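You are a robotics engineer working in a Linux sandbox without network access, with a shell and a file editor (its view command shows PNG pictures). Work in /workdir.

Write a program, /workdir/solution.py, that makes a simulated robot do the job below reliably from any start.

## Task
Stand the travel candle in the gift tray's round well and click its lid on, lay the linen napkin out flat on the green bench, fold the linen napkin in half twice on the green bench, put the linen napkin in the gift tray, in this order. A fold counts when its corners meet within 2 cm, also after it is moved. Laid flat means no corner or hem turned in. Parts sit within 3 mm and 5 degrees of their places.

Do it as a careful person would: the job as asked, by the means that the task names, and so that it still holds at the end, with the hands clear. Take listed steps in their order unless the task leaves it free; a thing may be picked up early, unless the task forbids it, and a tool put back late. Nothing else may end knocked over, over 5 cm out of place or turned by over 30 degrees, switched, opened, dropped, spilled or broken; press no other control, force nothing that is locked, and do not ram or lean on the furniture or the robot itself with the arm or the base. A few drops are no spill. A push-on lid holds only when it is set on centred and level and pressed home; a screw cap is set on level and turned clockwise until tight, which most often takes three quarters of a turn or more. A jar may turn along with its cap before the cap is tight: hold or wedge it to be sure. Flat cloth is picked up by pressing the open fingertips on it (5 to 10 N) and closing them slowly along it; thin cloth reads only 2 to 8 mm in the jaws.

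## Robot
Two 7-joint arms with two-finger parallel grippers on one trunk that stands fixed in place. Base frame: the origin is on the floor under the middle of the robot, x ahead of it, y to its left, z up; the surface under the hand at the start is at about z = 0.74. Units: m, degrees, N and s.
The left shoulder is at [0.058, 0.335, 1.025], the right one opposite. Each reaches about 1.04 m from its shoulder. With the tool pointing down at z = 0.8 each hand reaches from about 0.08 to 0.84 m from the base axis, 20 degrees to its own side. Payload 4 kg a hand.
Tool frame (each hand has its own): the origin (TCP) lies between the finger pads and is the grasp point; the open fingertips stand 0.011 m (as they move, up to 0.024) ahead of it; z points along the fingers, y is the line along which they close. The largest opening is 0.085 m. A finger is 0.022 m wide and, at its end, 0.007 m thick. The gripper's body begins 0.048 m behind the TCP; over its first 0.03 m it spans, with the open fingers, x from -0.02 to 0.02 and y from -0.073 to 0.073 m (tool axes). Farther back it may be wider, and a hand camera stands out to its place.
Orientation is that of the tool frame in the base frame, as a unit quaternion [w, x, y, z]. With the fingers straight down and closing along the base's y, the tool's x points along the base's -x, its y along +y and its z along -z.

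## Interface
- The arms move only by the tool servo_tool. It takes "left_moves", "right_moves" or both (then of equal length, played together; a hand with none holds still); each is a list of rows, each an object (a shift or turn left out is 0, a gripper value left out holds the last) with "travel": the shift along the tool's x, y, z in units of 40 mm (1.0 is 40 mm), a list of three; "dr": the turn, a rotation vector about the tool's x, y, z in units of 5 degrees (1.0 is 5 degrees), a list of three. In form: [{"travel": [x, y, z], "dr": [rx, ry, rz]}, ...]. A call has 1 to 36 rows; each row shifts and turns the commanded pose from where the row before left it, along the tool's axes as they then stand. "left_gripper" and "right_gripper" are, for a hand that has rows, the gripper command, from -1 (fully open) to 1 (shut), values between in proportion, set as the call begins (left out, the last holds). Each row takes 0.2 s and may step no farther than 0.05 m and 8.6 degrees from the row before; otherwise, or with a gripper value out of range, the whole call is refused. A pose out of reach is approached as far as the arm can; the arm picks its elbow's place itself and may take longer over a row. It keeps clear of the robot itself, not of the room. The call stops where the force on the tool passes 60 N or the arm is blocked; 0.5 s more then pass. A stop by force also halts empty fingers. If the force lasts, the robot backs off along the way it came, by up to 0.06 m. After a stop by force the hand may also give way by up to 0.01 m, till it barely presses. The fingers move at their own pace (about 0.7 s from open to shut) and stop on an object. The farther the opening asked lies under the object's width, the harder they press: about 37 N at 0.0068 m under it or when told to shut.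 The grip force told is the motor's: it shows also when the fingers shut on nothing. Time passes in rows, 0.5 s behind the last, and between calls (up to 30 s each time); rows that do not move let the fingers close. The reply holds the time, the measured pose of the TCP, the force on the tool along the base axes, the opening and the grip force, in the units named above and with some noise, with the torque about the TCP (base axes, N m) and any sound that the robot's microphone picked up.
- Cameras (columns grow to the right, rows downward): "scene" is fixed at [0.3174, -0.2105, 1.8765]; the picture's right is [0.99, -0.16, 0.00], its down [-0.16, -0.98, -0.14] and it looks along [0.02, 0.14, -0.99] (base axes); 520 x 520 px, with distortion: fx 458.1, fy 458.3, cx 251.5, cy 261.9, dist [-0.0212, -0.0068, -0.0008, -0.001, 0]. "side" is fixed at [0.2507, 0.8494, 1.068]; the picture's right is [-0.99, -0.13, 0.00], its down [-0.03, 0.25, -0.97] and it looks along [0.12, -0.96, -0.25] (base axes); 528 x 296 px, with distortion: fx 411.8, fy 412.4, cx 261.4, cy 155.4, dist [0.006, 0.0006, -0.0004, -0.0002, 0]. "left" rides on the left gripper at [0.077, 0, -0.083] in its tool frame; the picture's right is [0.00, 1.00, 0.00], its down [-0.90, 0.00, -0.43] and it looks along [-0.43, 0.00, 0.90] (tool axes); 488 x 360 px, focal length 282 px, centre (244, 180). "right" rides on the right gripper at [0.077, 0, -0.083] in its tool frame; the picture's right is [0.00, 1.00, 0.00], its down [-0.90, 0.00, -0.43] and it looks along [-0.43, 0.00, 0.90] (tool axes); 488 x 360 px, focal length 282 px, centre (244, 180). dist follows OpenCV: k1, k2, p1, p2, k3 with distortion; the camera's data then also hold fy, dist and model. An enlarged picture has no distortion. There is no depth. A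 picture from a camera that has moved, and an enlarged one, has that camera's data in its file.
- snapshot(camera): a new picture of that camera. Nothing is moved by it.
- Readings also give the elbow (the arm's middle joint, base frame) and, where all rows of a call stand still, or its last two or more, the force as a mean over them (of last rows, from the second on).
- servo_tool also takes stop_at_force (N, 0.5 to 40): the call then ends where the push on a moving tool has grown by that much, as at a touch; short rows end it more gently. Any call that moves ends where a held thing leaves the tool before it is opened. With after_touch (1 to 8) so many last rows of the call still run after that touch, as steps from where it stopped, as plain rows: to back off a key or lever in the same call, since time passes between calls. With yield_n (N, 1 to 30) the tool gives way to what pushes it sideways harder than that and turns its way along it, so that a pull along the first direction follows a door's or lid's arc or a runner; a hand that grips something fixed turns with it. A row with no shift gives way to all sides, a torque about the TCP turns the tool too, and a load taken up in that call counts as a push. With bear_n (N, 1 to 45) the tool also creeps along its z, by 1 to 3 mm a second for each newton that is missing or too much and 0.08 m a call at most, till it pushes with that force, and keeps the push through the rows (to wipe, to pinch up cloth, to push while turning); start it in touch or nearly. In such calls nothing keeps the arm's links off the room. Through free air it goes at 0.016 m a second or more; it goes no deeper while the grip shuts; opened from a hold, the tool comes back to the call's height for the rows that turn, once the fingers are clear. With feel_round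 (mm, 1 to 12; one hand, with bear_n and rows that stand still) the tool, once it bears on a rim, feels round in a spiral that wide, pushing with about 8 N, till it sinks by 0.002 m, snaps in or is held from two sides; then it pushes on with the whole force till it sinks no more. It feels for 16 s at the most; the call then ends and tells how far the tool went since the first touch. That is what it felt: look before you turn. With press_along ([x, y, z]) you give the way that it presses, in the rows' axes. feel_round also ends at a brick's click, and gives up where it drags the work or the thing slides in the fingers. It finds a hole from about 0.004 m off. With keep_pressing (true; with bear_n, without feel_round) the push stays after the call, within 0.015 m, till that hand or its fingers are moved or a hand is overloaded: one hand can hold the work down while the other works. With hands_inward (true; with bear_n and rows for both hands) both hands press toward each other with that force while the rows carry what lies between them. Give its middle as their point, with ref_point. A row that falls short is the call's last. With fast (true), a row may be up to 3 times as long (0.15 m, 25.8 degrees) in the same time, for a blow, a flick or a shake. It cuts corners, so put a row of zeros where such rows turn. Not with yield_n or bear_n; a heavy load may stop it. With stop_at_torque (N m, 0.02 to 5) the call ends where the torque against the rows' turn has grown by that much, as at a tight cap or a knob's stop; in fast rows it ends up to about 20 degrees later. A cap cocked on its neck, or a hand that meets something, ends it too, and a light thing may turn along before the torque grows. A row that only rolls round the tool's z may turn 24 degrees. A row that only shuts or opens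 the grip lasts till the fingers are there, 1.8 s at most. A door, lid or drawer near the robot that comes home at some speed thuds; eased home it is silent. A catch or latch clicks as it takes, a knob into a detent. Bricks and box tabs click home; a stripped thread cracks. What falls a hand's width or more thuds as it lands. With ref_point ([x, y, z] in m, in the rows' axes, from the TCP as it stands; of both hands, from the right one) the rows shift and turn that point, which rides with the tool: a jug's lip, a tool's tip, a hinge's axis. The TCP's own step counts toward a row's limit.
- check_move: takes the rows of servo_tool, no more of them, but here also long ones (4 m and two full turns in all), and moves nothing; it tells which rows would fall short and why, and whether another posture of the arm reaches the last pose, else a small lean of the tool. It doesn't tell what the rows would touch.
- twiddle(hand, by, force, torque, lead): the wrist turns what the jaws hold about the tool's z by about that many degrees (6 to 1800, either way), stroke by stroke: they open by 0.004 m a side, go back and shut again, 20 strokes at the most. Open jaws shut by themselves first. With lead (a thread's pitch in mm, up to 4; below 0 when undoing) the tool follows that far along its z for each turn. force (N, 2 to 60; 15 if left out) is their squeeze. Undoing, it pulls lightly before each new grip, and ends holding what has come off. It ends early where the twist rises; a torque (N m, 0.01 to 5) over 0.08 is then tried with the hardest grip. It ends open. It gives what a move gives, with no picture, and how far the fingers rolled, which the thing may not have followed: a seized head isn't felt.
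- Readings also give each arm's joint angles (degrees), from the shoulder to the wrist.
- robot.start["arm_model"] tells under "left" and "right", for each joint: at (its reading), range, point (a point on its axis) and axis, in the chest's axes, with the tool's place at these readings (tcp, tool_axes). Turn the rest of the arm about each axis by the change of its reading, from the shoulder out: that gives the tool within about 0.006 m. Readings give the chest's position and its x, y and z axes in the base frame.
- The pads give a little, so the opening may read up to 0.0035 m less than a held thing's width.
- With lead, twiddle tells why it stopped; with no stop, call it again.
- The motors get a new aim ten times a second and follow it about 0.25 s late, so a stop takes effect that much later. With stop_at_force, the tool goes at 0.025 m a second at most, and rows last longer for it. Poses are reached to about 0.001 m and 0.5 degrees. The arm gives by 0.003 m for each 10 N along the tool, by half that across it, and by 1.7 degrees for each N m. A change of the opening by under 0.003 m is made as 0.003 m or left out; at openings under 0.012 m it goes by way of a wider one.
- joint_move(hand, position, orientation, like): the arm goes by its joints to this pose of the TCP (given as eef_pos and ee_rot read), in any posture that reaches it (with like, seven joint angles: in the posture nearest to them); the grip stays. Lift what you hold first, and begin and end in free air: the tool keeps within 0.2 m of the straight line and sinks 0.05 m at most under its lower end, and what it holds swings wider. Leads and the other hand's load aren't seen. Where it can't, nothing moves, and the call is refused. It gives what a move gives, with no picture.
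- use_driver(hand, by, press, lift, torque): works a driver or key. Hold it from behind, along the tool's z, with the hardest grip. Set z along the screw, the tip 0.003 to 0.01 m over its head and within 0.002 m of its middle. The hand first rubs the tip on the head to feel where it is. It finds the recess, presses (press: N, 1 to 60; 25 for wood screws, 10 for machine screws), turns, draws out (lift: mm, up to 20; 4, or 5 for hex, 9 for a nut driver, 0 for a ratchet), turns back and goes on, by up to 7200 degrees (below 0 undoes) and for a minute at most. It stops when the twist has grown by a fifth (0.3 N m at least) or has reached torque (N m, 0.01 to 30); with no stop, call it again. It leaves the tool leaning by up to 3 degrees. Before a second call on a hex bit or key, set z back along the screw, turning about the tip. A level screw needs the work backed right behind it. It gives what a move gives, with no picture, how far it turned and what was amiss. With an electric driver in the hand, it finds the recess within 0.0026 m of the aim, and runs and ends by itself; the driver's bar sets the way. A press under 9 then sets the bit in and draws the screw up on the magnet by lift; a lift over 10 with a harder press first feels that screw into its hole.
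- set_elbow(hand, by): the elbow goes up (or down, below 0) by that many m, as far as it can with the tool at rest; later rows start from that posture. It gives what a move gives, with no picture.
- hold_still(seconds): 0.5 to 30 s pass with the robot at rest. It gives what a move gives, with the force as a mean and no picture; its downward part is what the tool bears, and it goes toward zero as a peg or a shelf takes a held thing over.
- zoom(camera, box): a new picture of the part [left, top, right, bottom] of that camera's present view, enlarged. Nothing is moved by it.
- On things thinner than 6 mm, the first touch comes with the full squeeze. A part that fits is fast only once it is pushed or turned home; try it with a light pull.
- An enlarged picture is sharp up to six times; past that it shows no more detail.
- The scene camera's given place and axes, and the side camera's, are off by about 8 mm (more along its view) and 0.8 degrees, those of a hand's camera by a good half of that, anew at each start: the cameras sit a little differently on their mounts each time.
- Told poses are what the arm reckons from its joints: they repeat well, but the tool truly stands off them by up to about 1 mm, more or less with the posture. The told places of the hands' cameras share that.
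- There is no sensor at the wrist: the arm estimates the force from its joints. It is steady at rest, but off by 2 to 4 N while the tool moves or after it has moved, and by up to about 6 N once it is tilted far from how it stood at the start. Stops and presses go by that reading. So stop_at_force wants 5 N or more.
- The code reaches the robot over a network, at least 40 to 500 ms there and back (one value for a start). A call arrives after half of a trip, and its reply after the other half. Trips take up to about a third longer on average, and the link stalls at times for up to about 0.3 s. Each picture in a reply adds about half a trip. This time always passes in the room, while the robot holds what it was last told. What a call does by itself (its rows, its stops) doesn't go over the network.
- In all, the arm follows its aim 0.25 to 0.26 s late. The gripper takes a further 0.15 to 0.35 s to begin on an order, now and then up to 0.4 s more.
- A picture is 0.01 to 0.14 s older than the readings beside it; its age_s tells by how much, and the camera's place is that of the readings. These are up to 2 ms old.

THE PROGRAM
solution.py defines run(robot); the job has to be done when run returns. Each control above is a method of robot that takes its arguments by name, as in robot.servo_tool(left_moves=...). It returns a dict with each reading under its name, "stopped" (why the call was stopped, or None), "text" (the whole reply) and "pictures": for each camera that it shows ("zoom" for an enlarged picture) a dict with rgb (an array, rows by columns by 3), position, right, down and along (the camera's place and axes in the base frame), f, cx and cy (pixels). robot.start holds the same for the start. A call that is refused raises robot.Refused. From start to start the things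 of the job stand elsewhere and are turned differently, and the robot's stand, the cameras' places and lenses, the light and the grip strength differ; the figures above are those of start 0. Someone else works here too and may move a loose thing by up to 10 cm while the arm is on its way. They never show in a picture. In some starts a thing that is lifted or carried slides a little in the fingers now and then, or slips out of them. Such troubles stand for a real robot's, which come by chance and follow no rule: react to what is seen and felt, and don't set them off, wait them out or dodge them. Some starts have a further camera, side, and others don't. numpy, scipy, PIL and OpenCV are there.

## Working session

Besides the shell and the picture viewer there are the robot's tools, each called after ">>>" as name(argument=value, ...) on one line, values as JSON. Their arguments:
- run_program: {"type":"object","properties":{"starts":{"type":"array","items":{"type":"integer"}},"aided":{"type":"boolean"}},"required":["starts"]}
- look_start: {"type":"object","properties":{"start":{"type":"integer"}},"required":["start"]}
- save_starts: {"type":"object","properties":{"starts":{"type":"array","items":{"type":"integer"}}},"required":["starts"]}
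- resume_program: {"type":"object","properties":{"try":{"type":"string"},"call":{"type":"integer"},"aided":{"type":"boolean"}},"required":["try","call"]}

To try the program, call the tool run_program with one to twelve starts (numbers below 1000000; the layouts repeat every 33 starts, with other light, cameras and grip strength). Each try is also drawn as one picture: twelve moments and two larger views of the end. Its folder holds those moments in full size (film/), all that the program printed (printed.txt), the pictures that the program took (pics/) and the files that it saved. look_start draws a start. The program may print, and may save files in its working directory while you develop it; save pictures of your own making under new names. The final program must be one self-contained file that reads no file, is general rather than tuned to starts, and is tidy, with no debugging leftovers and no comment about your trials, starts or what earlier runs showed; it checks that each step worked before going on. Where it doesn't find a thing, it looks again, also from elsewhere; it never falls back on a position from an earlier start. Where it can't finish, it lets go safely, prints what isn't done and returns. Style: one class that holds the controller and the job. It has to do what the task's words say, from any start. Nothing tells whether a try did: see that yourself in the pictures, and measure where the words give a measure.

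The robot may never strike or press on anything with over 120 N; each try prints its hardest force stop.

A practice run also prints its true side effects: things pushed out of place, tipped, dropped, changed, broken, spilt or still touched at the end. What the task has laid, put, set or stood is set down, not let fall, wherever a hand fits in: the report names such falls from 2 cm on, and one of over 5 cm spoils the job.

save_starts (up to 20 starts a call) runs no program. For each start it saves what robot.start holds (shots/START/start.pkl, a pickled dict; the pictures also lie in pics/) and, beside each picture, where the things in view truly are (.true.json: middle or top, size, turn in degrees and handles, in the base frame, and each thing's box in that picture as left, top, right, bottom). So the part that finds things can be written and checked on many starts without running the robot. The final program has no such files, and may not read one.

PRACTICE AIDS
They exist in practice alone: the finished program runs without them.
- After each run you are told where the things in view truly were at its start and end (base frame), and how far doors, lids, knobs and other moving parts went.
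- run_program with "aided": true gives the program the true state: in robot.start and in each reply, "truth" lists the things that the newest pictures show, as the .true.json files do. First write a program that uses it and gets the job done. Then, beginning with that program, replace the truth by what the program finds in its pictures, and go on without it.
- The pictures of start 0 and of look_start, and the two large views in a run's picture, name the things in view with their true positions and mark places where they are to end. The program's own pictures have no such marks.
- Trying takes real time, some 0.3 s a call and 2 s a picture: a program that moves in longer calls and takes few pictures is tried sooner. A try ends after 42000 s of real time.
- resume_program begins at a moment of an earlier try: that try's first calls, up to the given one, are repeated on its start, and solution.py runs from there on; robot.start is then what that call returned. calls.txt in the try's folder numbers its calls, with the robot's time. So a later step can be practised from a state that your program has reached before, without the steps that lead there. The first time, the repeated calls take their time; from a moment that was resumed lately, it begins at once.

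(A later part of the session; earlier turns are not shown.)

```bash
cd /workdir && cat src/d_job.py && cat src/x_log.py src/x_run.py build.sh final.sh
```

```text
# ---------------------------------------------------------------------- controller and job

class GiftPacker:
    """Moves the two arms and does the job step by step; a step that can't be done raises RuntimeError."""

    def __init__(self, robot):
        self.robot, self.now = robot, robot.start
        self.mat = dict.fromkeys(HANDS)
        self.mount = dict.fromkeys(HANDS, np.zeros(6))
        self.front = self.well = self.tray = self.tray_axis = self.napkin = None
        # The way along x in which the napkin was last laid out, and where the hands then let it go.
        self.laid, self.held = 0, []
        self.clicked = False

    # ------------------------------------------------------------------------------ moving

    def at(self, hand):
        """The hand's measured pose."""
        position, (w, x, y, z) = self.now[hand + '_eef_pos'], self.now[hand + '_ee_rot']
        tool = Rotation.from_quat([x, y, z, w]).as_matrix()
        lean = unit(tool[:2, 2]) * math.degrees(math.atan2(length(tool[:2, 2]), -tool[2, 2]))
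        yaw = -heading((axes(pose(position, 0, 0, lean)).T @ tool)[:2, 0])
        wound = heading(position - SHOULDER[hand]) + SIDE[hand] * (180 - self.now[hand + '_joint angles'][6])
        return pose(position, position[2], wound + wrap(yaw - wound), lean)

    def width(self, hand):
        return self.now[hand + '_width']

    def is_at(self, hand, p):
        miss = self.at(hand) - p
        return length(miss[:3]) < 0.004 and abs(wrap(miss[3])) + length(miss[4:]) < 4

    def move(self, paths, step=0.048, turn=8.3, width=None, rows=1, **options):
        """Takes the hands together through their waypoints, and tells what stopped them, if anything."""
        ways = [np.vstack([self.at(hand), path]) for hand, path in paths.items()]
        ways = np.array([np.pad(w, ((0, max(map(len, ways)) - len(w)), (0, 0)), 'edge') for w in ways])
        legs = np.diff(ways, axis=1)
        need = np.maximum(np.linalg.norm(legs[..., :3], axis=2) / step,
                          (np.abs(legs[..., 3]) + np.linalg.norm(legs[..., 4:], axis=2)) / turn).max(0)
        knots = np.append(0, np.cumsum(need + 1e-6))
        count, moves = max(rows, math.ceil(knots[-1] - 1e-3)), {}
        for hand, way in zip(paths, ways):
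            way = np.column_stack([np.interp(np.linspace(0, knots[-1], count + 1), knots, c) for c in way.T])
            moves[hand] = [{'travel': (axes(a).T @ (b - a)[:3] / 0.04).tolist(),
                            'dr': (Rotation.from_matrix(axes(a).T @ axes(b)).as_rotvec(degrees=True) / 5).tolist()}
                           for a, b in zip(way, way[1:])]
            if width is not None:
                options[hand + '_gripper'] = float(np.clip(1 - 2 * width / WIDEST, -1, 1))
        for k in range(0, count, 36):
            self.now = self.robot.servo_tool(**{h + '_moves': m[k:k + 36] for h, m in moves.items()}, **options)
            self.clicked |= 'snap' in self.now['text'] or 'click' in self.now['text']
            if self.now['stopped']:
                return self.now['stopped']
        return None

    def hold(self, hands, rows=1, **options):
        return self.move({hand: self.at(hand) for hand in hands}, rows=rows, **options)

    def try_go(self, targets, width=None):
        """Takes empty hands to their poses, a long way through free air; tells whether they got there."""
        far = [h for h, p in targets.items() if length((p - self.at(h))[:2]) > 0.07 or abs((p - self.at(h))[3]) > 30]
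        low = [h for h in far if self.at(h)[2] < FREE_AIR - 0.01]
        if low:
            self.move({hand: lifted(hand, self.at(hand)) for hand in low})
        for hand in far:
            p = lifted(hand, targets[hand])
            x, y, z, w = Rotation.from_matrix(axes(p)).as_quat()
            with contextlib.suppress(self.robot.Refused):
                self.now = self.robot.joint_move(hand=hand, position=p[:3].tolist(), orientation=[w, x, y, z],
                                                 like=elbow_up(hand, p))
        if not all(self.is_at(h, p) and (width is None or abs(self.width(h) - width) < 0.003) for h, p in targets.items()):
            self.move({h: [lifted(h, p) if h in far else p, p] for h, p in targets.items()}, width=width)
        return all(self.is_at(hand, p) for hand, p in targets.items())

    def go(self, targets, width=None):
        if not (self.try_go(targets, width) or self.try_go(targets, width)):
            raise RuntimeError(f'the {" or ".join(targets)} hand does not get where it should')

    # ----------------------------------------------------------------------------- looking

    def look(self, hand):
        picture = self.robot.snapshot(camera=hand)['pictures'][hand]
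        view = remount(make_view(picture, hand, self.mat[hand]), self.mount[hand])
        self.mat[hand] = view['mat']
        return view

    def calibrate(self):
        """Finds the bench's front edge and how the cameras sit on the hands, from views of the mat."""
        self.go({hand: pose((0.36, SIDE[hand] * 0.22), 1.1, SIDE[hand] * 10) for hand in reversed(HANDS)}, WIDEST)
        views = [self.look(hand) for hand in HANDS]
        x = min(find_front(views) + 0.2, 0.58)
        for yaw, z in ((190, 0.92), (100, 0.92), (10, 0.9), (10, 1.0)):
            self.go({hand: pose((x, SIDE[hand] * 0.23), z, SIDE[hand] * yaw) for hand in HANDS}, WIDEST)
            views += [self.look(hand) for hand in HANDS]
        self.mount = mount_errors(views)
        self.front = find_front([remount(view, self.mount[view['hand']]) for view in views])

    def survey(self, finder):
        """Looks over the bench from one place after another till finder, given a view, finds something."""
        for ahead, aside, z in ((0.05, 0.25, 1.1), (0.0, 0.4, 1.05), (0.15, 0.15, 1.05), (0.2, 0.35, 1.0)):
            self.go({h: reaching(h, (max(self.front + ahead, 0.3), SIDE[h] * min(aside, 0.3 + 0.1 * SIDE[h])), z, SIDE[h] * 15)
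                     for h in HANDS}, WIDEST)
            for hand in HANDS:
                found = finder(self.look(hand))
                if found is not None:
                    return found
        return None

    def inspect(self, hand, kind, guess, yaw):
        """Looks closely at a round thing from just above, and gives the middle of its top or None."""
        target = reaching(hand, guess[:2] + 0.05 * toward(yaw), max(guess[2] + 0.07, 0.845), yaw)
        self.go({hand: target}, 0.076)
        return spot_round(self.look(hand), kind, guess, 0.014)

    def locate_tray(self):
        """Finds the tray's well and compartment."""
        middle = self.tray
        for z in (1.1, 1.12, 1.15, 1.08):
            if middle is None:
                middle = self.survey(lambda view: find_tray(view)[0] if view['hand'] == 'right' else None)
            if middle is None:
                break
            self.go({'right': reaching('right', middle + [0, 0.015], z, -90)})
            view = self.look('right')
            middle, axis = find_tray(view)
            if axis is None:
                continue
            if self.tray_axis is None:
                self.tray_axis = max(axis, -axis, key=lambda way: fit_round(
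                    view, 'well', np.append(middle + WELL_OFFSET * way, TRAY_TOP), 0.012)[1])
            self.tray_axis = axis * np.sign(self.tray_axis @ axis)
            self.tray, self.well = middle, middle + WELL_OFFSET * self.tray_axis
            return
        raise RuntimeError('the gift tray is not found')

    # ---------------------------------------------------------------------- candle and lid

    def room_map(self, view):
        """Points of the bench and how far each lies from the nearest thing on it that the view shows."""
        points = grid((self.front, -0.7), (self.front + 0.6, 0.75), 2 * CELL, BENCH + 0.01)
        return points[..., :2], depth(~shrink(bench_map([view], points)[1], 1)) * 2 * CELL

    def roomy_yaw(self, hand, top, view):
        """The yaw at which the open fingers have most room beside a part."""
        points, room = self.room_map(view)

        def cost(turn):
            fingers = [top[:2] + reach * toward(SIDE[hand] * turn + 90) for reach in (-0.06, 0.06)]
            free = min(0.02, *(room.flat[np.linalg.norm(points - f, axis=2).argmin()] for f in fingers))
            uneven = abs(axes(reaching(hand, top, BENCH + 0.025, SIDE[hand] * turn))[2, 1])
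            return turn / 8000 + uneven / 2 - free

        return SIDE[hand] * min(range(20, 171, 15), key=cost)

    def relay_spot(self, view):
        """A bare place near the bench's front that both hands reach."""
        points, room = self.room_map(view)
        far = np.max([np.linalg.norm(points - SHOULDER[hand][:2], axis=2) for hand in HANDS], 0)
        inside = np.minimum(points[..., 0] - self.front, points[..., 1] - self.well[1] - TRAY_SIZE[1] / 2)
        score = np.minimum(np.minimum(room, inside), 0.09) - 0.1 * far - (far > 0.65)
        return points.reshape(-1, 2)[score.argmax()]

    def route(self, start, end, view):
        """Points of a short way over the bench from start to end that keeps off what lies between."""
        points, room = self.room_map(view)
        room[np.linalg.norm(points - start, axis=2) < 0.05] = 1
        room[points[..., 1] < self.well[1] + TRAY_SIZE[1]] = 1

        def cost(way):
            cells = np.clip((way - points[0, 0]) / (2 * CELL), 0, np.array(room.shape) - 1).astype(int)
            crowded = np.clip(0.05 - room[tuple(cells.T)], 0, None)
            return np.linalg.norm(np.diff(way, axis=0), axis=1) @ (1 + 200 * crowded[1:])

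        low, high = np.minimum(start, end), np.maximum(start, end) + 0.02
        vias = [(start + end) / 2, *grid((self.front + 0.03, low[1]), high, 0.02, 0)[..., :2].reshape(-1, 2)]
        return min((np.vstack([np.linspace(start, via, 25), np.linspace(via, end, 25)]) for via in vias), key=cost)

    def holds(self, hand, kind):
        return abs(self.width(hand) - ROUND[kind]['width']) < 0.004 and self.now[hand + '_grasp_force'] > 5

    def let_go(self, hand):
        for _ in range(2):
            if self.width(hand) < 0.07:
                self.hold([hand], width=0.076)
        self.move({hand: lifted(hand, self.at(hand))})

    def pick(self, hand, kind, guess, yaw):
        """Grips the candle or lid by its sides, and gives the middle of its top in the tool's axes, or None."""
        shape = ROUND[kind]
        top = self.inspect(hand, kind, guess, yaw)
        if top is None:
            return None
        grip = reaching(hand, top, top[2] - shape['height'] + shape['tips'] + tip_ahead(shape['width']), yaw)
        self.move({hand: shifted(grip, z=top[2] + 0.035 - grip[2])})
        self.move({hand: grip}, 0.005, stop_at_force=12)
        between = spot_round(self.look(hand), kind, top, 0.008)
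        if self.is_at(hand, grip) and between is not None and length(between - top) < 0.005:
            self.hold([hand], width=shape['width'] - 0.008)
            if self.holds(hand, kind):
                return axes(grip).T @ (top - self.at(hand)[:3]) * [1, 0, 1]
        self.let_go(hand)
        return None

    def carry(self, hand, kind, held, way, yaw):
        """Carries the held part low along the way, and higher near the well; tells whether it got there."""
        here, lift = self.at(hand), held[2] + ROUND[kind]['height']
        feet = np.interp(np.linalg.norm(way - self.well, axis=1), [0.08, 0.14], [ROUND[kind]['over'], TRAY_TOP + 0.008])
        path = [pose(xy, foot + lift, turn, turned(here[4:], turn - here[3]))
                for xy, foot, turn in zip(way, feet, np.interp(range(len(way)), [10, 40], [here[3], yaw]))]
        self.move({hand: path}, 0.035)
        return self.holds(hand, kind) and self.is_at(hand, path[-1])

    def set_down(self, hand, kind, held, xy, floor, rim):
        """Lowers the held part onto the floor at xy; where it lands on a rim instead, feels round for the way in."""
        p, tool = self.at(hand), axes(self.at(hand))
        seen = fit_round(self.look(hand), kind, p[:3] + tool @ held, 0.012, [tool[:, 2], np.zeros(3)])[0]
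        slid = (seen - p[:3]) @ tool[:, 2] - held[2]
        foot = tool @ (held + [0, 0, slid if 0.0045 < abs(slid) < 0.011 else 0]) - [0, 0, ROUND[kind]['height']]
        down = pose(xy - foot[:2], floor - foot[2], p[3], p[4:])
        misses = grid_around((0, 0), 0.006, 0.0003, 0)[..., :2]
        belief = np.exp(-(misses ** 2).sum(-1) / (2 * 0.0015 ** 2))
        for _ in range(12):
            aim = shifted(down, misses.reshape(-1, 2)[blur(belief, 3).argmax()])
            over = shifted(aim, z=rim - floor + 0.006)
            self.move({hand: [pose(self.at(hand), max(over[2], self.at(hand)[2]), p[3], p[4:]),
                              pose(over, max(over[2], self.at(hand)[2]), p[3], p[4:]), over]}, 0.02, rows=2)
            self.move({hand: shifted(aim, z=-0.008)}, 0.002, stop_at_force=6)
            if not self.holds(hand, kind):
                return False
            if rim == floor or self.at(hand)[2] - down[2] < (rim - floor) / 2:
                return True
            belief[np.linalg.norm(misses - (self.at(hand) - down)[:2], axis=-1) < 0.0012] *= 0.1
        return False

    def transfer(self, hand, kind, top, view, to_well):
        """Takes the candle or lid from where it is to the well, or to a place where the right hand gets it."""
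        shape, yaw = ROUND[kind], SIDE[hand] * 70
        held = self.pick(hand, kind, top, self.roomy_yaw(hand, top, view))
        if held is None:
            return False
        if to_well and self.carry(hand, kind, held, self.route(top[:2], self.well + 0.06 * toward(yaw), view), yaw):
            self.move({hand: shifted(self.at(hand), z=max(0.0, 0.835 - self.at(hand)[2]))})
            seat = spot_round(self.look(hand), shape['seat'], np.append(self.well, shape['rim']), 0.012)
            if seat is not None:
                self.well = seat[:2]
                if self.set_down(hand, kind, held, self.well, shape['floor'], shape['rim']):
                    self.let_go(hand)
                    return True
        if self.holds(hand, kind):
            spot = self.relay_spot(view)
            self.carry(hand, kind, held, self.route(self.at(hand)[:2], spot, view), yaw)
            if self.holds(hand, kind):
                self.set_down(hand, kind, held, self.at(hand)[:2], BENCH, BENCH)
        self.let_go(hand)
        return False

    def bring(self, kind):
        """Finds the candle or lid and sets it in its place at the well, by way of the left hand if need be."""
        def finder(view):
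            top = find_round(view, kind)
            return None if top is None else (top, view)

        for _ in range(8):
            found = self.survey(finder)
            if found is None:
                break
            top, view = found
            if length((top - SHOULDER['right'])[:2]) > 0.66:
                self.transfer('left', kind, top, view, False)
                continue
            self.go({'left': pose((0.3, 0.5), 1.05, 40)})
            if not self.transfer('right', kind, top, view, True):
                self.locate_tray()
                continue
            top = self.inspect('right', kind, np.append(self.well, ROUND[kind]['floor'] + ROUND[kind]['height']), -70)
            if top is not None and length(top[:2] - self.well) < 0.005:
                self.well = top[:2] if kind == 'candle' else self.well
                return
            if top is not None:
                self.transfer('right', kind, top, view, False)
        raise RuntimeError(f'the {kind} does not get to its place')

    def stand_candle(self):
        self.calibrate()
        self.locate_tray()
        self.bring('candle')

    def close_candle(self):
        """Sets the lid on the candle and presses it home with the shut fingertips."""
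        self.clicked = False
        self.bring('lid')
        seated = pose(self.well, ROUND['lid']['floor'] + ROUND['lid']['height'] + tip_ahead(0), -70)
        self.go({'right': shifted(seated, z=0.025)}, 0)
        self.hold(['right'], width=0)
        for deeper in (0.0, 0.0015, 0.003):
            self.move({'right': shifted(seated, z=-0.005)}, 0.003, stop_at_force=8)
            self.hold(['right'], 8, bear_n=45)
            if deeper and not self.clicked:
                self.move({'right': shifted(self.at('right'), z=-deeper)}, rows=3)
            home = self.clicked or deeper == 0.003 and self.at('right')[2] < seated[2]
            self.move({'right': shifted(seated, z=0.03)})
            if home:
                return
        raise RuntimeError('the lid does not click on')



import time
PATIENCE = 1300
T0 = __T0__


def minutes():
    return (time.time() - T0) / 60


EXCESS, HOLLOW = (0.009, 0.009, 0.018), (0.013, 0.021, 0.028)


class Logged(GiftPacker):
    def report(self, tag, outline, *more):
        t = self.robot.thing('linen napkin')
        c = np.array(t['own_corners']) if t else np.zeros((4, 3))
        g = [length(c[i] - c[j]) for i, j in itertools.combinations(range(4), 2)]
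        note(tag, np.round(sides(frame(outline)) * 1e3).astype(int), 'h%.0f' % (hollow(outline) * 1e3), 'a%.3f' % area(outline),
             t and t['lies_open'], t and 'top%.0f' % (t['top_z'] * 1e3 - 740),
             np.array([v * 1e3 for v in g if v < 0.15 and t and t['lies_open'] < 0.56]).round().astype(int), *more)

    def see_napkin(self):
        global PATIENCE
        note('MINUTES', minutes())
        if minutes() > 50:
            PATIENCE = 0
        found = super().see_napkin()
        note('SEE')
        self.report('STATE', found['outline'])
        return found

    second, count = False, None

    def mark(self, tag):
        self.look('right')
        note('MARK', tag)

    def fold_once(self, outline):
        self.second = False
        super().fold_once(outline)

    def fold(self, way, y):
        note('W lifted', *('%.1f' % (self.width(h) * 1e3) for h in HANDS))
        if not self.second:
            return super().fold(way, y)
        self.count = int(self.now['time_s'] * 10) if self.count is None else self.count + 1
        self.mark('lifted')
        now = self.stance(HANDS)
        half, (end, height) = now[4] - 0.002, way[-1][:2]
        order = ['ABCD', 'BDAC', 'CADB', 'DCBA'][self.count % 4]
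        ok = True
        for k, name in enumerate(order):
            self.twist = -12 * (name in 'CD')
            path = [(x, y, z, angle if name in 'BC' else 80, half, slope * (name in 'BC')) for x, z, angle, slope in way]
            now = self.stance(HANDS)
            lift = [(now[0] - 0.04 * (k > 0), now[1], 0.1, now[3], half), (now[0] - 0.04 - 0.06 * (k > 0), now[1], HANGING + 0.034, now[3], half, path[0][5])]
            ok = ok and self.sweep(HANDS, lift, 0.025) and self.sweep(HANDS, path[:1], 0.025)
            ok = ok and self.sweep(HANDS, path[1:2], 0.018)
            self.mark('hanging')
            ok = ok and self.sweep(HANDS, path[2:], 0.018)
            self.mark('pass%d%s' % (k, name))
        if ok:
            self.sweep(HANDS, [(end + 0.03 + height / 2, *path[-1][1:])], 0.007, width=0.035)
            self.twist = 0
            self.move({hand: lifted(hand, self.at(hand)) for hand in HANDS})
            self.napkin, self.laid = np.array([end - HANGING + NAPKIN_SIDE / 4, y]), 0
        else:
            self.twist = 0
            self.lay_anew(HANDS, 0)

    def squeeze(self, hands):
        super().squeeze(hands)
        note('W', *('%.1f/%.0f' % (self.width(h) * 1e3, self.now[h + '_grasp_force']) for h in hands))
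        if self.second and list(hands) == ['left']:
            self.mark('pinched')

    def hold(self, hands, rows=1, **options):
        stopped = super().hold(hands, rows, **options)
        if options.get('width') == 0.066:
            self.mark('tent')
        return stopped

    def pinch(self, grips, opening=PINCH):
        got = super().pinch(grips, opening)
        if not got:
            note('EMPTY')
        return got

    def choose_grips(self, *a):
        c = super().choose_grips(*a)
        d = c[0]['left'] - c[0]['right'] if len(c[0]) > 1 else (0, 1)
        note('CHOICE', 0, 0, '(%d,%s,%.0f)' % (c[1], 'FT'[bool(c[2])], heading(d)))
        return c

    def trail_out(self, *a):
        half = super().trail_out(*a)
        note('LOST') if half is None else note('half', half)
        return half

    def draw(self, outline, side):
        note('DRAW', side)
        super().draw(outline, side)

    def iron(self, outline):
        note('IRON', 'x', len(flaws(outline)))
        super().iron(outline)

    def spread_napkin(self, napkin):
        outline = super().spread_napkin(napkin)
        note('FLAT ')
        return outline

    def fold_again(self, outline):
        note('FOLD2')
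        self.second = True
        super().fold_again(outline)
        self.second = False

    def scoop(self, *a):
        got = super().scoop(*a)
        self.mark('scooped')
        note('W scoop', got)
        return got

    def unscoop(self, out):
        self.mark('drawn')
        super().unscoop(out)

    def unfold(self, *a):
        note('FIX unfold')
        return super().unfold(*a)

    def is_packed(self, outline):
        good = super().is_packed(outline)
        self.report('TRAY', outline, good, np.abs(outline - self.within_tray(outline)).max(), self.now['time_s'])
        view = self.look('right')
        uv = project(view, np.column_stack([frame(outline), np.full(4, 0.75)]))
        lo, hi = np.clip(uv.min(0) - 8, 0, None), np.minimum(uv.max(0) + 8, (488, 360))
        with contextlib.suppress(self.robot.Refused):
            self.robot.zoom(camera='right', box=[int(v) for v in (*lo, *hi)])
        return minutes() > 36 or self.now['time_s'] > 950

    def pack_napkin(self):
        self.robot.parts = False
        note('mount', self.mount, 'front', self.front)
        note('lid at 0 well', self.well)
        note('VARIANT', self.front, 'tray', self.tray, self.tray_axis)
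        super().pack_napkin()


def run(robot):
    Logged(robot).run()


def run(robot):
    GiftPacker(robot).run()
#!/bin/bash
# build.sh [extra...] : development build
cd /workdir; cat src/a_head.py src/b_see.py src/c_cloth.py src/d_job.py src/e_job.py ${1:-src/x_run.py} src/dev.py | sed "s/__T0__/$(date +%s)/" > solution.py; python -c "import ast;ast.parse(open('solution.py').read())"
#!/bin/bash
cd /workdir; cat src/a_head.py src/b_see.py src/c_cloth.py src/d_job.py src/e_job.py src/x_run.py > solution.py; python -c "import ast;ast.parse(open('solution.py').read())"
```

```bash
cd /workdir && cat src/c_cloth.py
```

```text
# ---------------------------------------------------------------------- finding the napkin

def cross(a, b):
    return a[..., 0] * b[..., 1] - a[..., 1] * b[..., 0]


def trace(mask, points):
    """A mask's outline, counterclockwise, with a point every millimetre."""
    cells = max(cv2.findContours(mask.astype(np.uint8), cv2.RETR_EXTERNAL, cv2.CHAIN_APPROX_NONE)[0], key=len)[:, 0]
    line = gaussian_filter1d(points[cells[:, 1], cells[:, 0], :2], 1.2, axis=0, mode='wrap')
    line = line if cross(line, np.roll(line, -1, 0)).sum() > 0 else line[::-1]
    line = np.vstack([line, line[0]])
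    run = np.append(0, np.cumsum(np.linalg.norm(np.diff(line, axis=0), axis=1)))
    return np.column_stack([np.interp(np.arange(0, run[-1], 0.001), run, c) for c in line.T])


def find_napkin(views, points, free):
    """The napkin on the free points: its outline, where that is red, and whether all of it shows; or None."""
    bare, covered = bench_map(views, points)
    cell, covered = points[1, 0, 0] - points[0, 0, 0], covered & free
    linen = np.any([sample(v, v['clear'] & (v['warm'] > 0.2) & (np.abs(v['blue'] - 0.02) < 0.08), points) > 0.5
                    for v in views], 0)
    red = np.any([sample(v, v['clear'] & (v['warm'] > 0.55), points) > 0.5 for v in views], 0)
    parts = [b for b in blobs(shrink(covered, 4)) if (b & linen).sum() > max(0.4 * b.sum(), 0.004 / cell ** 2)
             and (b & red).sum() > 0.004 * b.sum()]
    if not parts:
        return None
    mask = grow(parts[0], 9) & grow(shrink(covered, 2), 3) & covered
    outline = trace(mask, points)
    return {'outline': outline, 'red': cKDTree(points[red & mask][:, :2]).query(outline)[0] < 0.006,
            'whole': bare[grow(mask, 3) & ~mask].mean() > 0.97}


def find_newcomer(before, after, points):
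    """The outline of what has come into the tray between two views of it, or None."""
    change = np.abs(sample(after, after['warm'], points) - sample(before, before['warm'], points)) > 0.05
    parts = blobs(shrink(grow(change & (sample(after, after['clear'], points) > 0.99), 2), 10))
    return trace(grow(parts[0], 12) & shrink(grow(change, 3), 3), points) if parts else None


def inner_angles(outline, reach):
    back, ahead = np.roll(outline, reach, 0) - outline, np.roll(outline, -reach, 0) - outline
    return np.degrees(np.arctan2(cross(ahead, back), (ahead * back).sum(1))) % 360


def vertex(outline, k, reach=30):
    """The outline at its point k: the place, the way inward, and how much it looks like a corner of the napkin."""
    sides = [np.take(outline, k + way * np.arange(6, reach + 6), 0, mode='wrap') for way in (1, -1)]
    middles, ways = [s.mean(0) for s in sides], [unit(s[-10:].mean(0) - s[:10].mean(0)) for s in sides]
    tip = middles[0] + ways[0] * cross(middles[1] - middles[0], ways[1]) / max(cross(*ways), 0.2)
    bent = max(np.abs(cross(s - m, w)).max() for s, m, w in zip(sides, middles, ways))
    blunt = np.linalg.norm(outline - tip, axis=1).min()
    angle = heading([ways[0] @ ways[1], cross(*ways)]) % 360
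    return {'index': k, 'at': tip if blunt < 0.006 else outline[k], 'inward': toward(heading(ways[0]) + angle / 2),
            'angle': angle,
            'square': 1 / (1 + ((angle - 90) / (15 if angle > 90 else 30)) ** 2 + ((blunt + 2 * bent) / 0.007) ** 2)}


def vertices(outline):
    angles = inner_angles(outline, 30)
    return [vertex(outline, k) for k in np.flatnonzero((angles < 150) & (angles == minimum_filter1d(angles, 30, mode='wrap')))]


def ranked_pairs(napkin, trailing, weights):
    """Pairs of points that likely lie on one hem, at best at its corners: (score, first, next), the best first.

    trailing tells for each point of the outline how far it lies behind the edge that was last held: what hung
    lowest is a true corner or hem, while the held edge may be a mere fold. weights tell how much that counts
    for the point that trails less and for the one that trails more. In a heap, a red stripe marks a hem; once
    the napkin is open, a puckered hem comes first, to be stretched.
    """
    outline = napkin['outline']
    jutting, notches = vertices(outline), np.clip(inner_angles(outline, 20) - 190, 0, None)
    opened = area(outline) > OPENED
    plain = [dict(vertex(outline, k), square=0.0) for k in range(0, len(outline), 25)]
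    pairs = []
    for a, b in itertools.chain(itertools.permutations(jutting, 2), itertools.product(jutting, plain),
                                itertools.product(plain, jutting)):
        between = (a['index'] + np.arange((b['index'] - a['index']) % len(outline))) % len(outline)
        span, way, run = length(b['at'] - a['at']), unit(b['at'] - a['at']), len(between) / 1000
        if span < 0.17 or run > 0.45:
            continue
        straight = 1 / (1 + (np.abs(cross(outline[between] - a['at'], way)).max() / 0.02) ** 2)
        fitting = 1 / (1 + ((span - np.clip(span, 0.3, 0.34)) / 0.015) ** 2)
        limit = min(0.21 + 0.2 * straight, NAPKIN_SIDE + 0.013)
        behind = np.sort(np.clip(trailing[[a['index'], b['index']]], 0, 0.25))
        puckered = notches[between].max() > 55 and behind[1] > 0.06
        score = (1.4 * max(a['square'], b['square']) + 0.7 * min(a['square'], b['square']) + straight * (0.3 + fitting)
                 + 3 * min(run, limit) - 6 * max(run - limit, 0) - notches[between].sum() / 2500 + behind @ weights
                 + (2.5 * puckered if opened else 0.8 * napkin['red'][between].mean()))
        pairs.append((score, a, b))
    return sorted(pairs, key=lambda pair: -pair[0])


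def inside(outline, points):
    """How far each point lies inside the outline."""
    distance, k = cKDTree(outline).query(points)
    along = np.roll(outline, -3, 0) - np.roll(outline, 3, 0)
    return distance * np.sign(cross(along[k], points - outline[k]))


def pinch_spot(outline, point, closing, opening):
    """The place nearest to a point at which both fingertips stand on the cloth, and how far off that is."""
    spots = grid_around(point, 0.06, CELL, 0)[..., :2].reshape(-1, 2)
    margin = np.minimum(*(inside(outline, spots + s * (opening / 2 + 0.0035) * closing) for s in (1, -1)))
    off = np.linalg.norm(spots - point, axis=1) + 5 * np.clip(0.007 - margin, 0, None)
    return spots[off.argmin()], off.min()


def frame(outline):
    """The corners of the smallest rectangle round the outline, counterclockwise from the near left one."""
    box = cv2.boxPoints(cv2.minAreaRect((outline * 1000).astype(np.float32))).astype(float) / 1000
    return np.array(sorted(box, key=lambda c: (heading(c - box.mean(0)) - 90) % 360))


def sides(box):
    """The rectangle's short and long side."""
    return np.sort(np.linalg.norm(box[:2] - box[1:3], axis=1))


def hollow(outline):
    """How far the outline stays behind the rectangle round it, at the worst place."""
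    box = frame(outline)
    rim = np.linspace(box, np.roll(box, -1, 0), 40).reshape(-1, 1, 2)
    return np.linalg.norm(rim - outline, axis=2).min(1).max()


def square_rim(outline):
    """Points along each side of the square that the whole napkin could fill, in the order of the frame."""
    box = frame(outline)
    for k in (1, 3):
        lack = NAPKIN_SIDE - length(box[k] - box[0])
        if lack > 0.012:
            box = box + lack * np.outer(np.sign((box - box.mean(0)) @ (box[k] - box[0])), unit(box[k] - box[0]))
    return np.linspace(box, np.roll(box, -1, 0), 40, axis=1)


def flaws(outline):
    """Where the outline stays behind the whole napkin's square: (point of the square, point of the outline)."""
    rim = square_rim(outline).reshape(-1, 2)
    lacks, nearest = cKDTree(outline).query(rim)
    found = []
    while lacks.max() > 0.0085:
        k = lacks.argmax()
        found.append((rim[k], outline[nearest[k]]))
        lacks[np.linalg.norm(rim - rim[k], axis=1) < 0.06] = 0
    return found


def middle_line(outline):
    """The middles of the crease and of the hems of the once folded napkin."""
    box = frame(outline)
    crease, hem = (outline[np.linalg.norm(outline - box[k].mean(0), axis=1).argmin()] for k in ([2, 3], [0, 1]))
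    out = turned(unit(box[0] + box[3] - box[1] - box[2]), -90)
    crease, hem = (box.mean(0) + (end - box.mean(0)) @ out * out for end in (crease, hem))
    return hem + out * min(length(crease - hem), NAPKIN_SIDE / 2 + 0.002), hem


def area(outline):
    return cross(outline, np.roll(outline, -1, 0)).sum() / 2


def has_size(outline, folds):
    """Whether the outline is as long and wide as the napkin folded so many times; 0 for the napkin laid flat."""
    off = sides(frame(outline)) - NAPKIN_SIDE / np.array([[1, 1], [2, 1], [2, 2]][folds])
    return off.min() > -SHORTFALL[folds] and off.max() < EXCESS[folds]


def is_folded(outline, folds):
    return has_size(outline, folds) and hollow(outline) < HOLLOW[folds]
```

```bash
cd /workdir && sed -n 120,245p src/e_job.py; cat src/dev.py
```

```text
            for yaw in angle + turn + np.arange(-540, 361, 180):
                p = pinching(hand, spot, yaw, opening)
                later = SIDE[hand] * (yaw + 90 - angle)
                if 30 < SIDE[hand] * yaw < 295 and length(p[4:]) < 45 and self.off_tray(spot) > opening / 2 + 0.02:
                    ways.append((off + 0.025 * abs(math.sin(math.radians(turn))) + length(p[4:]) / 2500
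                                 + max(abs(later - 170) - 120, 0) / 2000, p))
        return ways

    def choose_grips(self, napkin, opening, shunned, sideways):
        """Where to pinch next: away from the shunned points and, if sideways, rather at a side of the last lay.

        Gives the hands' poses; the way along x that lays the napkin down without turning it over, or 0 for a
        heap; and whether both hands take the edge that trailed last.
        """
        outline = napkin['outline']
        trailing = (outline[:, 0] * self.laid).max() - outline[:, 0] * self.laid
        opened, spread = area(outline) > OPENED, area(outline) > 0.05
        weights = (0, 5) if opened else (-4, 5) if sideways else (2, 5)
        pairs = [(score - 0.5 * sum(length(v['at'] - m) < 0.06 for v in (a, b) for m in shunned), a, b)
                 for score, a, b in ranked_pairs(napkin, trailing, weights)]
        pairs = sorted(pairs, key=lambda pair: -pair[0])[:10]
        best, choice = pairs[0][0] - 2.2 if pairs else 0, None
        for score, a, b in pairs:
            for ends, way in (((a, b), -1), ((b, a), 1)):
                angle = 90 + wrap(heading(ends[0]['at'] - ends[1]['at']) - 90)
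                merit = score - (abs(angle - 90) / 170) ** 2 + way * (0.4 if opened else 0.2 * spread)
                if abs(angle - 90) > 105 or merit - 0.7 < best:
                    continue
                ways = [[(cost, p, arm_balls(h, p)) for cost, p in self.pinches(h, outline, v['at'], angle, opening)]
                        for h, v in zip(HANDS, ends)]
                for (cost, p, balls), (other_cost, q, others) in itertools.product(*ways):
                    worth = merit - 10 * (cost + other_cost)
                    if worth > best and length((p - q)[:2]) > 0.145 and gap(balls, others) > 0.012:
                        best, choice = worth, ({'left': p, 'right': q}, way * spread,
                                               trailing[[a['index'], b['index']]].min() > 0.12)
        if choice:
            return choice
        single = [(cost - 0.05 * v['square'] + 0.05 * sum(length(v['at'] - m) < 0.06 for m in shunned), hand, p)
                  for v in vertices(outline) for hand in HANDS
                  for cost, p in self.pinches(hand, outline, v['at'], 90, opening)]
        if not single:
            raise RuntimeError('the napkin lies out of reach')
        _, hand, p = min(single, key=lambda way: way[0])
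        return {hand: p}, 0, False

    def over_edge(self, hanging, end):
        """The way (x, height) that lowers cloth of this length beyond the bench's front edge and draws it onto
        the bench from there, so that no hem can turn under."""
        edge = self.front - BENCH_RIM
        back = min(0.06, edge - 0.15)
        return [(edge - back, hanging + 0.03), (edge - back / 2, 0.65 * hanging), (edge + 0.37 * hanging, 0.47 * hanging),
                (min(edge + hanging + 0.04, end - 0.025), 0.03)]

    def trail_out(self, hands, way):
        """Lifts the pinched napkin, stretches it between the hands and lays it down by drawing it along x.

        Gives half the distance between the hands, or None where a hand loses the cloth.
        """
        (x, y), now = self.workplace(), self.stance(hands)
        angle, half = 90 if len(hands) > 1 else now[3], max(now[4] - 0.006, 0)
        near, rise = max(x - 0.26, 0.28), 0.16 if self.off_tray(now) > 0 else 0.38
        if not self.sweep(hands, [(*now[:2], rise, now[3], half), (x + 0.04 if way < 0 else near, y, 0.38, angle, half)], 0.04):
            return None
        if len(hands) > 1:
            now = self.stance(hands)
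            if not self.sweep(hands, [(*now[:4], 0.24)], 0.002 if now[4] > 0.12 else 0.003, stop_at_force=5):
                return None
            half = self.stance(hands)[4] - 0.003
        y += max(half - 0.165, 0)
        neat = way and half < 0.175
        way, height = way if neat else 1, 0.325 if neat and half > WHOLE_HEM else 0.41
        end = x + (0.14 * way + 0.02 if neat else 0.2 if len(hands) > 1 else 0.25)
        start = end + 0.39 if way < 0 else near
        path = [(start, height), (start + 0.12 * way, min(height - 0.04, 0.33)), (end - 0.02 * way, 0.033), (end + 0.01 * way, 0.025)]
        if neat and way > 0:
            path = self.over_edge(max(height - 0.03, 0.33), end) + path[-1:]
        path = [(at, y, z, angle, half) for at, z in path]
        if not (self.sweep(hands, path[:1], 0.035) and self.sweep(hands, path[1:])):
            return None
        self.sweep(hands, [(end, y, 0.002 if neat else 0.012, angle, half)], 0.006)
        if neat:
            self.hold(hands, 4, bear_n=6)
            self.stroke(dict.fromkeys(hands, (0.012 * way, 0)), width=PINCH)
            self.stroke({hand: (0.018 * way, SIDE[hand] * 0.004) for hand in hands})
        self.held = [self.tips(hand)[:2] - [0.02 * way, 0] for hand in hands]
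        self.release(hands)
        self.napkin, self.laid = np.array([x + 0.02 + 0.02 * way, y]), way
        return half

    def lay_anew(self, hands, way):
        """Lays the pinched napkin out, with one hand if the other loses it; gives half the hands' distance."""
        hands = list(hands)
        while hands:
            half = self.trail_out(hands, way if len(hands) > 1 else 0)
            if half is not None:
                return half
            for hand in [h for h in hands if not self.has_cloth(h)]:
                hands.remove(hand)
                self.release([hand])
                self.park(hand)
        self.laid = 0
        return 0

    def draw(self, outline, side):
        """Draws the napkin a little toward one side of its frame, which rolls out what is tucked under behind."""
        box = frame(outline)
        middle, ends = box.mean(0), np.roll(box, -side, 0)[:2]
        way = unit(ends.mean(0) - middle)
        places = ({'left': ends[0], 'right': ends[1]}, {'right': ends.mean(0)},
                  {'left': ends[1], 'right': ends[0]}, {'left': ends.mean(0)})[side]
        room = (outline[:, 0].min() - self.front, self.off_tray(outline).min(), 0.082, 0.1)[side] - 0.022
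        shift, poses = np.clip(room, 0.012, 0.078) * way, {}
        for hand, place in places.items():
            spot = pinch_spot(outline, place + 0.033 * unit(middle - place), toward(0), 0.008)[0]
            poses[hand] = shifted(touching(hand, spot + shift * (side == 2), SIDE[hand] * 265, 0.004), -shift * (side == 2))
        self.go({hand: shifted(p, z=0.03) for hand, p in poses.items()}, 0.04 * (side % 2))
        self.move(poses, 0.009)
        self.hold(poses, 6, bear_n=6)
        self.stroke({hand: shift + [0, SIDE[hand] * 0.004] for hand in poses})
        self.move({hand: lifted(hand, self.at(hand)) for hand in poses})
        self.napkin = middle + shift

    def iron(self, outline):
        """Strokes outward just over the places where the square is not full, which turns back what stands up."""
        middle = frame(outline).mean(0)
        for rim, edge in sorted(flaws(outline), key=lambda flaw: flaw[0][1]):


# ---------------------------------------------------------------- development wrapper
import pickle as _pickle, time as _time, traceback as _tb, builtins as _bi


class _Logged:
    def __init__(self, robot):
        self._r, self.start, self.Refused, self.n = robot, robot.start, robot.Refused, 0
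        self.log = open('log.txt', 'w', buffering=1)
        self.dump = open('calls.pkl', 'wb')
        self.truth = robot.start.get('truth')
        self._save('start', {}, robot.start)

    def _save(self, name, kw, r):
        r = dict(r)
        r['pictures'] = {c: dict(p, rgb=cv2.imencode('.png', p['rgb'])[1]) for c, p in r.get('pictures', {}).items()}
        _pickle.dump((name, kw, r), self.dump); self.dump.flush()

    def __getattr__(self, name):
        def call(**kw):
            t = _time.time()
            r = getattr(self._r, name)(**kw)
            self.n += 1
            self._save(name, kw, r)
            if r.get('truth') and r.get('pictures'): self.truth = r['truth']
            args = {k: (len(v) if k.endswith('moves') else np.round(v, 3).tolist() if not isinstance(v, (str, bool)) else v) for k, v in kw.items()}
            s = f'#{self.n} {name} {args} real {_time.time() - t:.0f}'
            if 'time_s' in r:
                s += f" t={r['time_s']}"
                for h in ('left', 'right'):
                    if h + '_moves' in kw or kw.get('hand') == h:
                        s += f" | {h[0]} {r[h + '_eef_pos']} F{r[h + '_wrist_force']} w{r[h + '_width']} g{r[h + '_grasp_force']}"
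                extra = [l for l in r['text'].split('\n') if not l.startswith(('time_s', 'left_', 'right_', 'chest', 'left joints', 'right joints'))]
                if extra: s += ' || ' + ' / '.join(extra)
            elif name == 'check_move':
                s += ' ' + r['text']
            elif r.get('truth'):
                for o in r['truth']:
                    if o['name'] == 'linen napkin': s += f" nap {o['own_corners']} open {o['lies_open']} top {o['top_z']}"
                    elif o['name'].startswith('travel') and getattr(self, 'parts', True): s += f" {o['name'][-3:]} {o['centre']} tilt {o['tilt']}"
            self.log.write(s + '\n')
            return r
        return call

    def thing(self, name):
        for o in self.truth or []:
            if o['name'] == name: return o


_LOG = []


def note(*a):
    s = ' '.join(str(np.round(x, 4).tolist()) if isinstance(x, (np.ndarray, np.floating, float)) else str(x) for x in a)
    if _LOG: _LOG[0].write('    ' + s + '\n')
    else: _bi.print('    ' + s)


_run = run


def run(robot):
    r = _Logged(robot)
    _LOG[:] = [r.log]
    try:
        _run(r)
    except Exception:
        note(_tb.format_exc())
        print(_tb.format_exc()[-400:])
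```

```bash
cd /workdir && cat sum.sh; ./sum.sh 026 | cut -c1-900; cat an31.py; cat an38.py; cat p1.py; ls runs | tail -14
```

```text
#!/bin/bash
for f in runs/$1_*; do echo "== $f $(grep -o 'VARIANT [0-9.]*' $f/log.txt)"; awk '/^#/{n=$1} / t=[0-9]/{match($0,/ t=[0-9]+/); t=substr($0,RSTART+3,RLENGTH-3)} /^    (STATE|TRAY)/{s=$0; sub(/^ +/,"",s); sub(/STATE /,"",s); sub(/ a0\.[0-9]+/,"",s); last=s; if(show||/TRAY/){printf "%s{%s} ",n,s}; show=0} /^    FLAT/{printf "\n  FLAT@%s ",t; show=1} /^    W lifted/{printf "W%s/%s ",$3,$4} /^    FOLD2/{printf "F2 "; show=1} /^    FIX/{printf "unfold "} /^    (Trace|Runt)/{print} END{print "end",t}' $f/log.txt | sed 's/, /,/g'; done
== runs/026_start825 VARIANT 0.258

  FLAT@610 W2.0/2.0 #312{[175,343] h11 0.5 top12 [7,6]} F2 W2.6/3.3 #364{[177,189] h22 0.27 top23 [28,42,43,14,16,2]} unfold 
  FLAT@1056 W2.0/2.0 #509{[174,339] h6 0.53 top10 [7,2]} F2 W3.3/4.0 #561{[172,173] h11 0.25 top18 [13,8,9,7,6,3]} #587{TRAY [170,175] h47 0.26 top24 [14,6,6,10,10,0] True 0.0 1255.5} end 1255
== runs/026_start826 VARIANT 0.458

  FLAT@505 W2.0/2.0 #251{[173,338] h10 0.5 top14 [5,4]} F2 W2.3/3.2 #303{[170,177] h12 0.26 top33 [15,20,19,6,6,3]} #329{TRAY [170,172] h6 0.26 top25 [5,5,12,1,7,7] True 0.0 702.7} unfold end 1078
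== runs/026_start827 VARIANT 0.208

  FLAT@348 W2.0/2.0 #187{[171,339] h7 0.5 top6 [2,5]} F2 W3.1/3.1 #237{[171,174] h14 0.25 top19 [13,16,24,13,14,12]} #265{TRAY [169,173] h11 0.27 top19 [7,9,14,5,8,6] True 0.0 546.8} unfold 
  FLAT@861 W2.0/2.0 #422{[172,339] h9 0.51 top9 [3,4]} F2 W2.4/3.1 #476{[163,177] h16 0.25 top37 [19,43,22,27,34,48]} #502{TRAY [172,176] h14 0.26 top30 [40,33,16,17,34,22] True 0.0 1069.3} end 1069
== runs/026_start828 VARIANT 0.31

  FLAT@455 W2.0/2.0 #223{[173,339] h9 0.5 top9 [11,4]} F2 W2.4/3.2 #273{[172,181] h21 0.26 top18 [13,16,11,6,23,25]} #299{TRAY [174,198] h24 0.27 top34 [13,48,5,43,18,51] False 0.0076 637.3} unfold 
  FLAT@828 W2.0/2.0 #396{[171,338] h8 0.5 top8 [4,4]} F2 W2.4/2.7 #448{[183,203] h37 0.28 top28 [90,88,64,25]} unfold end 1018
== runs/026_start830 VARIANT 0.36

  FLAT@358 W2.0/2.0 #168{[173,339] h9 0.52 top11 [4,5]} F2 W3.2/2.7 #218{[172,174] h13 0.25 top13 [2,6,9,4,7,3]} #244{TRAY [170,176] h11 0.26 top20 [1,5,5,5,4,2] True 0.0 578.7} unfold 
  FLAT@814 W2.0/2.0 #357{[175,336] h23 0.48 top30 [3,28]} 
  FLAT@933 W2.0/2.0 #407{[174,339] h21 0.48 top30 [3,10]} 
  FLAT@1048 W2.0/2.0 #457{[174,339] h8 0.5 top17 [3,7]} F2 W3.2/4.0 #507{[171,175] h17 0.26 top22 [1,7,13,6,13,7]} #533{TRAY [171,174] h11 0.26 top25 [1,7,13,7,12,6] True 0.0 1269.2} end 1269
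== runs/026_start832 VARIANT 0.408

  FLAT@532 W2.0/2.0 #270{[170,336] h7 0.49 top12 [5,7]} F2 W2.4/3.2 #320{[181,183] h23 0.27 top21 [32,34,20,6,17,21]} unfold end 1079
== runs/026_start837 VARIANT 0.21

  FLAT@430 W2.0/2.0 #221{[173,338] h8 0.51 top10 [5,1]} F2 W2.3/2.9 #271{[170,172] h11 0.25 top32 [7,22,9,16,8,17]} #297{TRAY [169,170] h10 0.26 top35 [2,13,5,12,5,11] True 0.0 616.4} unfold 
  FLAT@961 W2.0/2.0 #465{[174,337] h25 0.49 top30 [5,3]} end 1052
== runs/026_start838 VARIANT 0.258

  FLAT@455 W2.0/2.0 #220{[172,339] h8 0.51 top9 [5,3]} F2 W2.3/3.6 #270{[171,177] h14 0.25 top19 [7,12,8,14,12,5]} #298{TRAY [172,174] h9 0.26 top21 [2,9,9,9,8,2] True 0.0 673.4} end 673
== runs/026_start841 VARIANT 0.406

  FLAT@572 W2.0/2.0 #274{[175,340] h11 0.51 top9 [4,8]} F2 #306{[171,186] h31 0.26 top41 [16,54,35,63,51,40]} end 1082
== runs/026_start846 VARIANT 0.358

  FLAT@424 W2.0/2.0 #205{[171,338] h5 0.5 top8 [7,8]} F2 W2.9/3.6 #257{[171,180] h18 0.26 top16 [1,9,16,8,15,7]} #285{TRAY [176,178] h12 0.27 top20 [2,9,14,8,13,5] True 0.0 648.8} unfold end 1055
== runs/026_start851 VARIANT 0.306

  FLAT@462 W1.9/1.9 #232{[174,339] h8 0.49 top7 [2,2]} F2 W2.8/3.1 #282{[169,173] h10 0.26 top18 [15,11,10,6,6,4]} #308{TRAY [167,170] h5 0.25 top22 [11,10,10,4,2,3] True 0.0 669.6} unfold 
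  FLAT@841 W1.9/1.9 #397{[173,338] h23 0.48 top30 [7,5]} end 1128
== runs/026_start853 VARIANT 0.458

  FLAT@481 W2.0/2.0 #236{[175,339] h10 0.5 top7 [8,6]} F2 W2.0/3.3 #286{[177,183] h23 0.26 top25 [7,42,9,36,8,35]} #312{TRAY [179,183] h23 0.27 top23 [10,29,18,20,19,26] True 0.0 688.9} unfold end 1153
import re,glob,ast,sys,numpy as np
for f in sorted(glob.glob(f'runs/{sys.argv[1]}*/log.txt')):
    c=None;P={};st=0;t=0
    def show(tag,extra=''):
        d=c[order]; mid=d.mean(0); g=max(np.linalg.norm(a-b) for a in d for b in d)*1e3
        if tag=='hanging': print(f[14:17],n,tag.ljust(8),'len',*('%4.0f'%v for v in (P['r'][2]-.024-d[:,2])*1e3),' y',*('%4.0f'%v for v in (d[:,1]-P['r'][1])*1e3),' x',*('%4.0f'%v for v in (d[:,0]-P['r'][0])*1e3)); return
        print(f[14:17],n,tag.ljust(8),'gap %3.0f'%g,'x',*('%4.0f'%v for v in (d[:,0]-mid[0])*1e3),' y',*('%4.0f'%v for v in (d[:,1]-mid[1])*1e3),' z',*('%2.0f'%v for v in d[:,2]*1e3-741),extra)
    for l in open(f):
        m=re.search(r'nap (\[\[.*\]\]) open ([\d.]+)',l)
        if m: c=np.array(ast.literal_eval(m[1]))
        if l.startswith('#'):
            n=int(l.split()[0][1:]); m=re.search(r' t=(\d+)',l); t=m[1] if m else t
            for h,p in re.findall(r'\| ([lr]) (\[.*?\])',l): P[h]=np.array(ast.literal_eval(p))
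        if l.startswith('    FLAT'):
            near, far = np.argsort(c[:, 0])[:2], np.argsort(c[:, 0])[2:]
            near, far = near[np.argsort(-c[near, 1])], far[np.argsort(-c[far, 1])]
            order=[near[0], far[0], far[1], near[1]]; st=0
        if l.startswith('    STATE'): last=l.strip()
        if l.startswith('    FOLD2'): print('\n'+f[14:17],n,'t',t,last); st=1
        if st and l.startswith('    W lifted'): print('   ',l.strip())
        if l.startswith('    MARK') and (len(sys.argv)<3 or l.split()[1] in sys.argv[2:]): show(l.split()[1]); st=1
        if st and l.startswith(('    STATE','    TRAY')): show(l.split()[0],' '.join(l.split()[1:7])); st=0
import re,glob,ast,sys,numpy as np
for f in sorted(glob.glob(f'runs/{sys.argv[1]}*/log.txt')):
    c=None;P={}
    for l in open(f):
        m=re.search(r'nap (\[\[.*\]\]) open ([\d.]+)',l)
        if m: c=np.array(ast.literal_eval(m[1]))
        if l.startswith('#'):
            n=int(l.split()[0][1:])
            for h,p in re.findall(r'\| ([lr]) (\[.*?\])',l): P[h]=np.array(ast.literal_eval(p))
        if l.startswith('    FLAT'):
            near, far = np.argsort(c[:, 0])[:2], np.argsort(c[:, 0])[2:]
            near, far = near[np.argsort(-c[near, 1])], far[np.argsort(-c[far, 1])]
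            order=[near[0], far[0], far[1], near[1]]
        if l.startswith('    MARK') and re.match(sys.argv[2],l.split()[1]):
            d=(c[order]-P['r'])*1e3
            print(f[14:17],n,l.split()[1].ljust(7),'x',*('%4.0f'%v for v in d[:,0]),' y',*('%4.0f'%v for v in d[:,1]),' dist %.0f'%(np.linalg.norm(P['l']-P['r'])*1e3))
import sys
from cv import *
items=[]
for a in sys.argv[3:]:
    run,*ks=a.split(':'); C=load(run)
    for k in ks:
        k=int(k); im=pic(C,k)['rgb']; im=np.clip(im*(240/np.percentile(im,99.5)),0,255).astype(np.uint8)
        items.append((f"{run.split('start')[1]}#{k}",im))
sheet(items,int(sys.argv[1]),int(sys.argv[2]))
025_start985
025_start988
026_start825
026_start826
026_start827
026_start828
026_start830
026_start832
026_start837
026_start838
026_start841
026_start846
026_start851
026_start853
```

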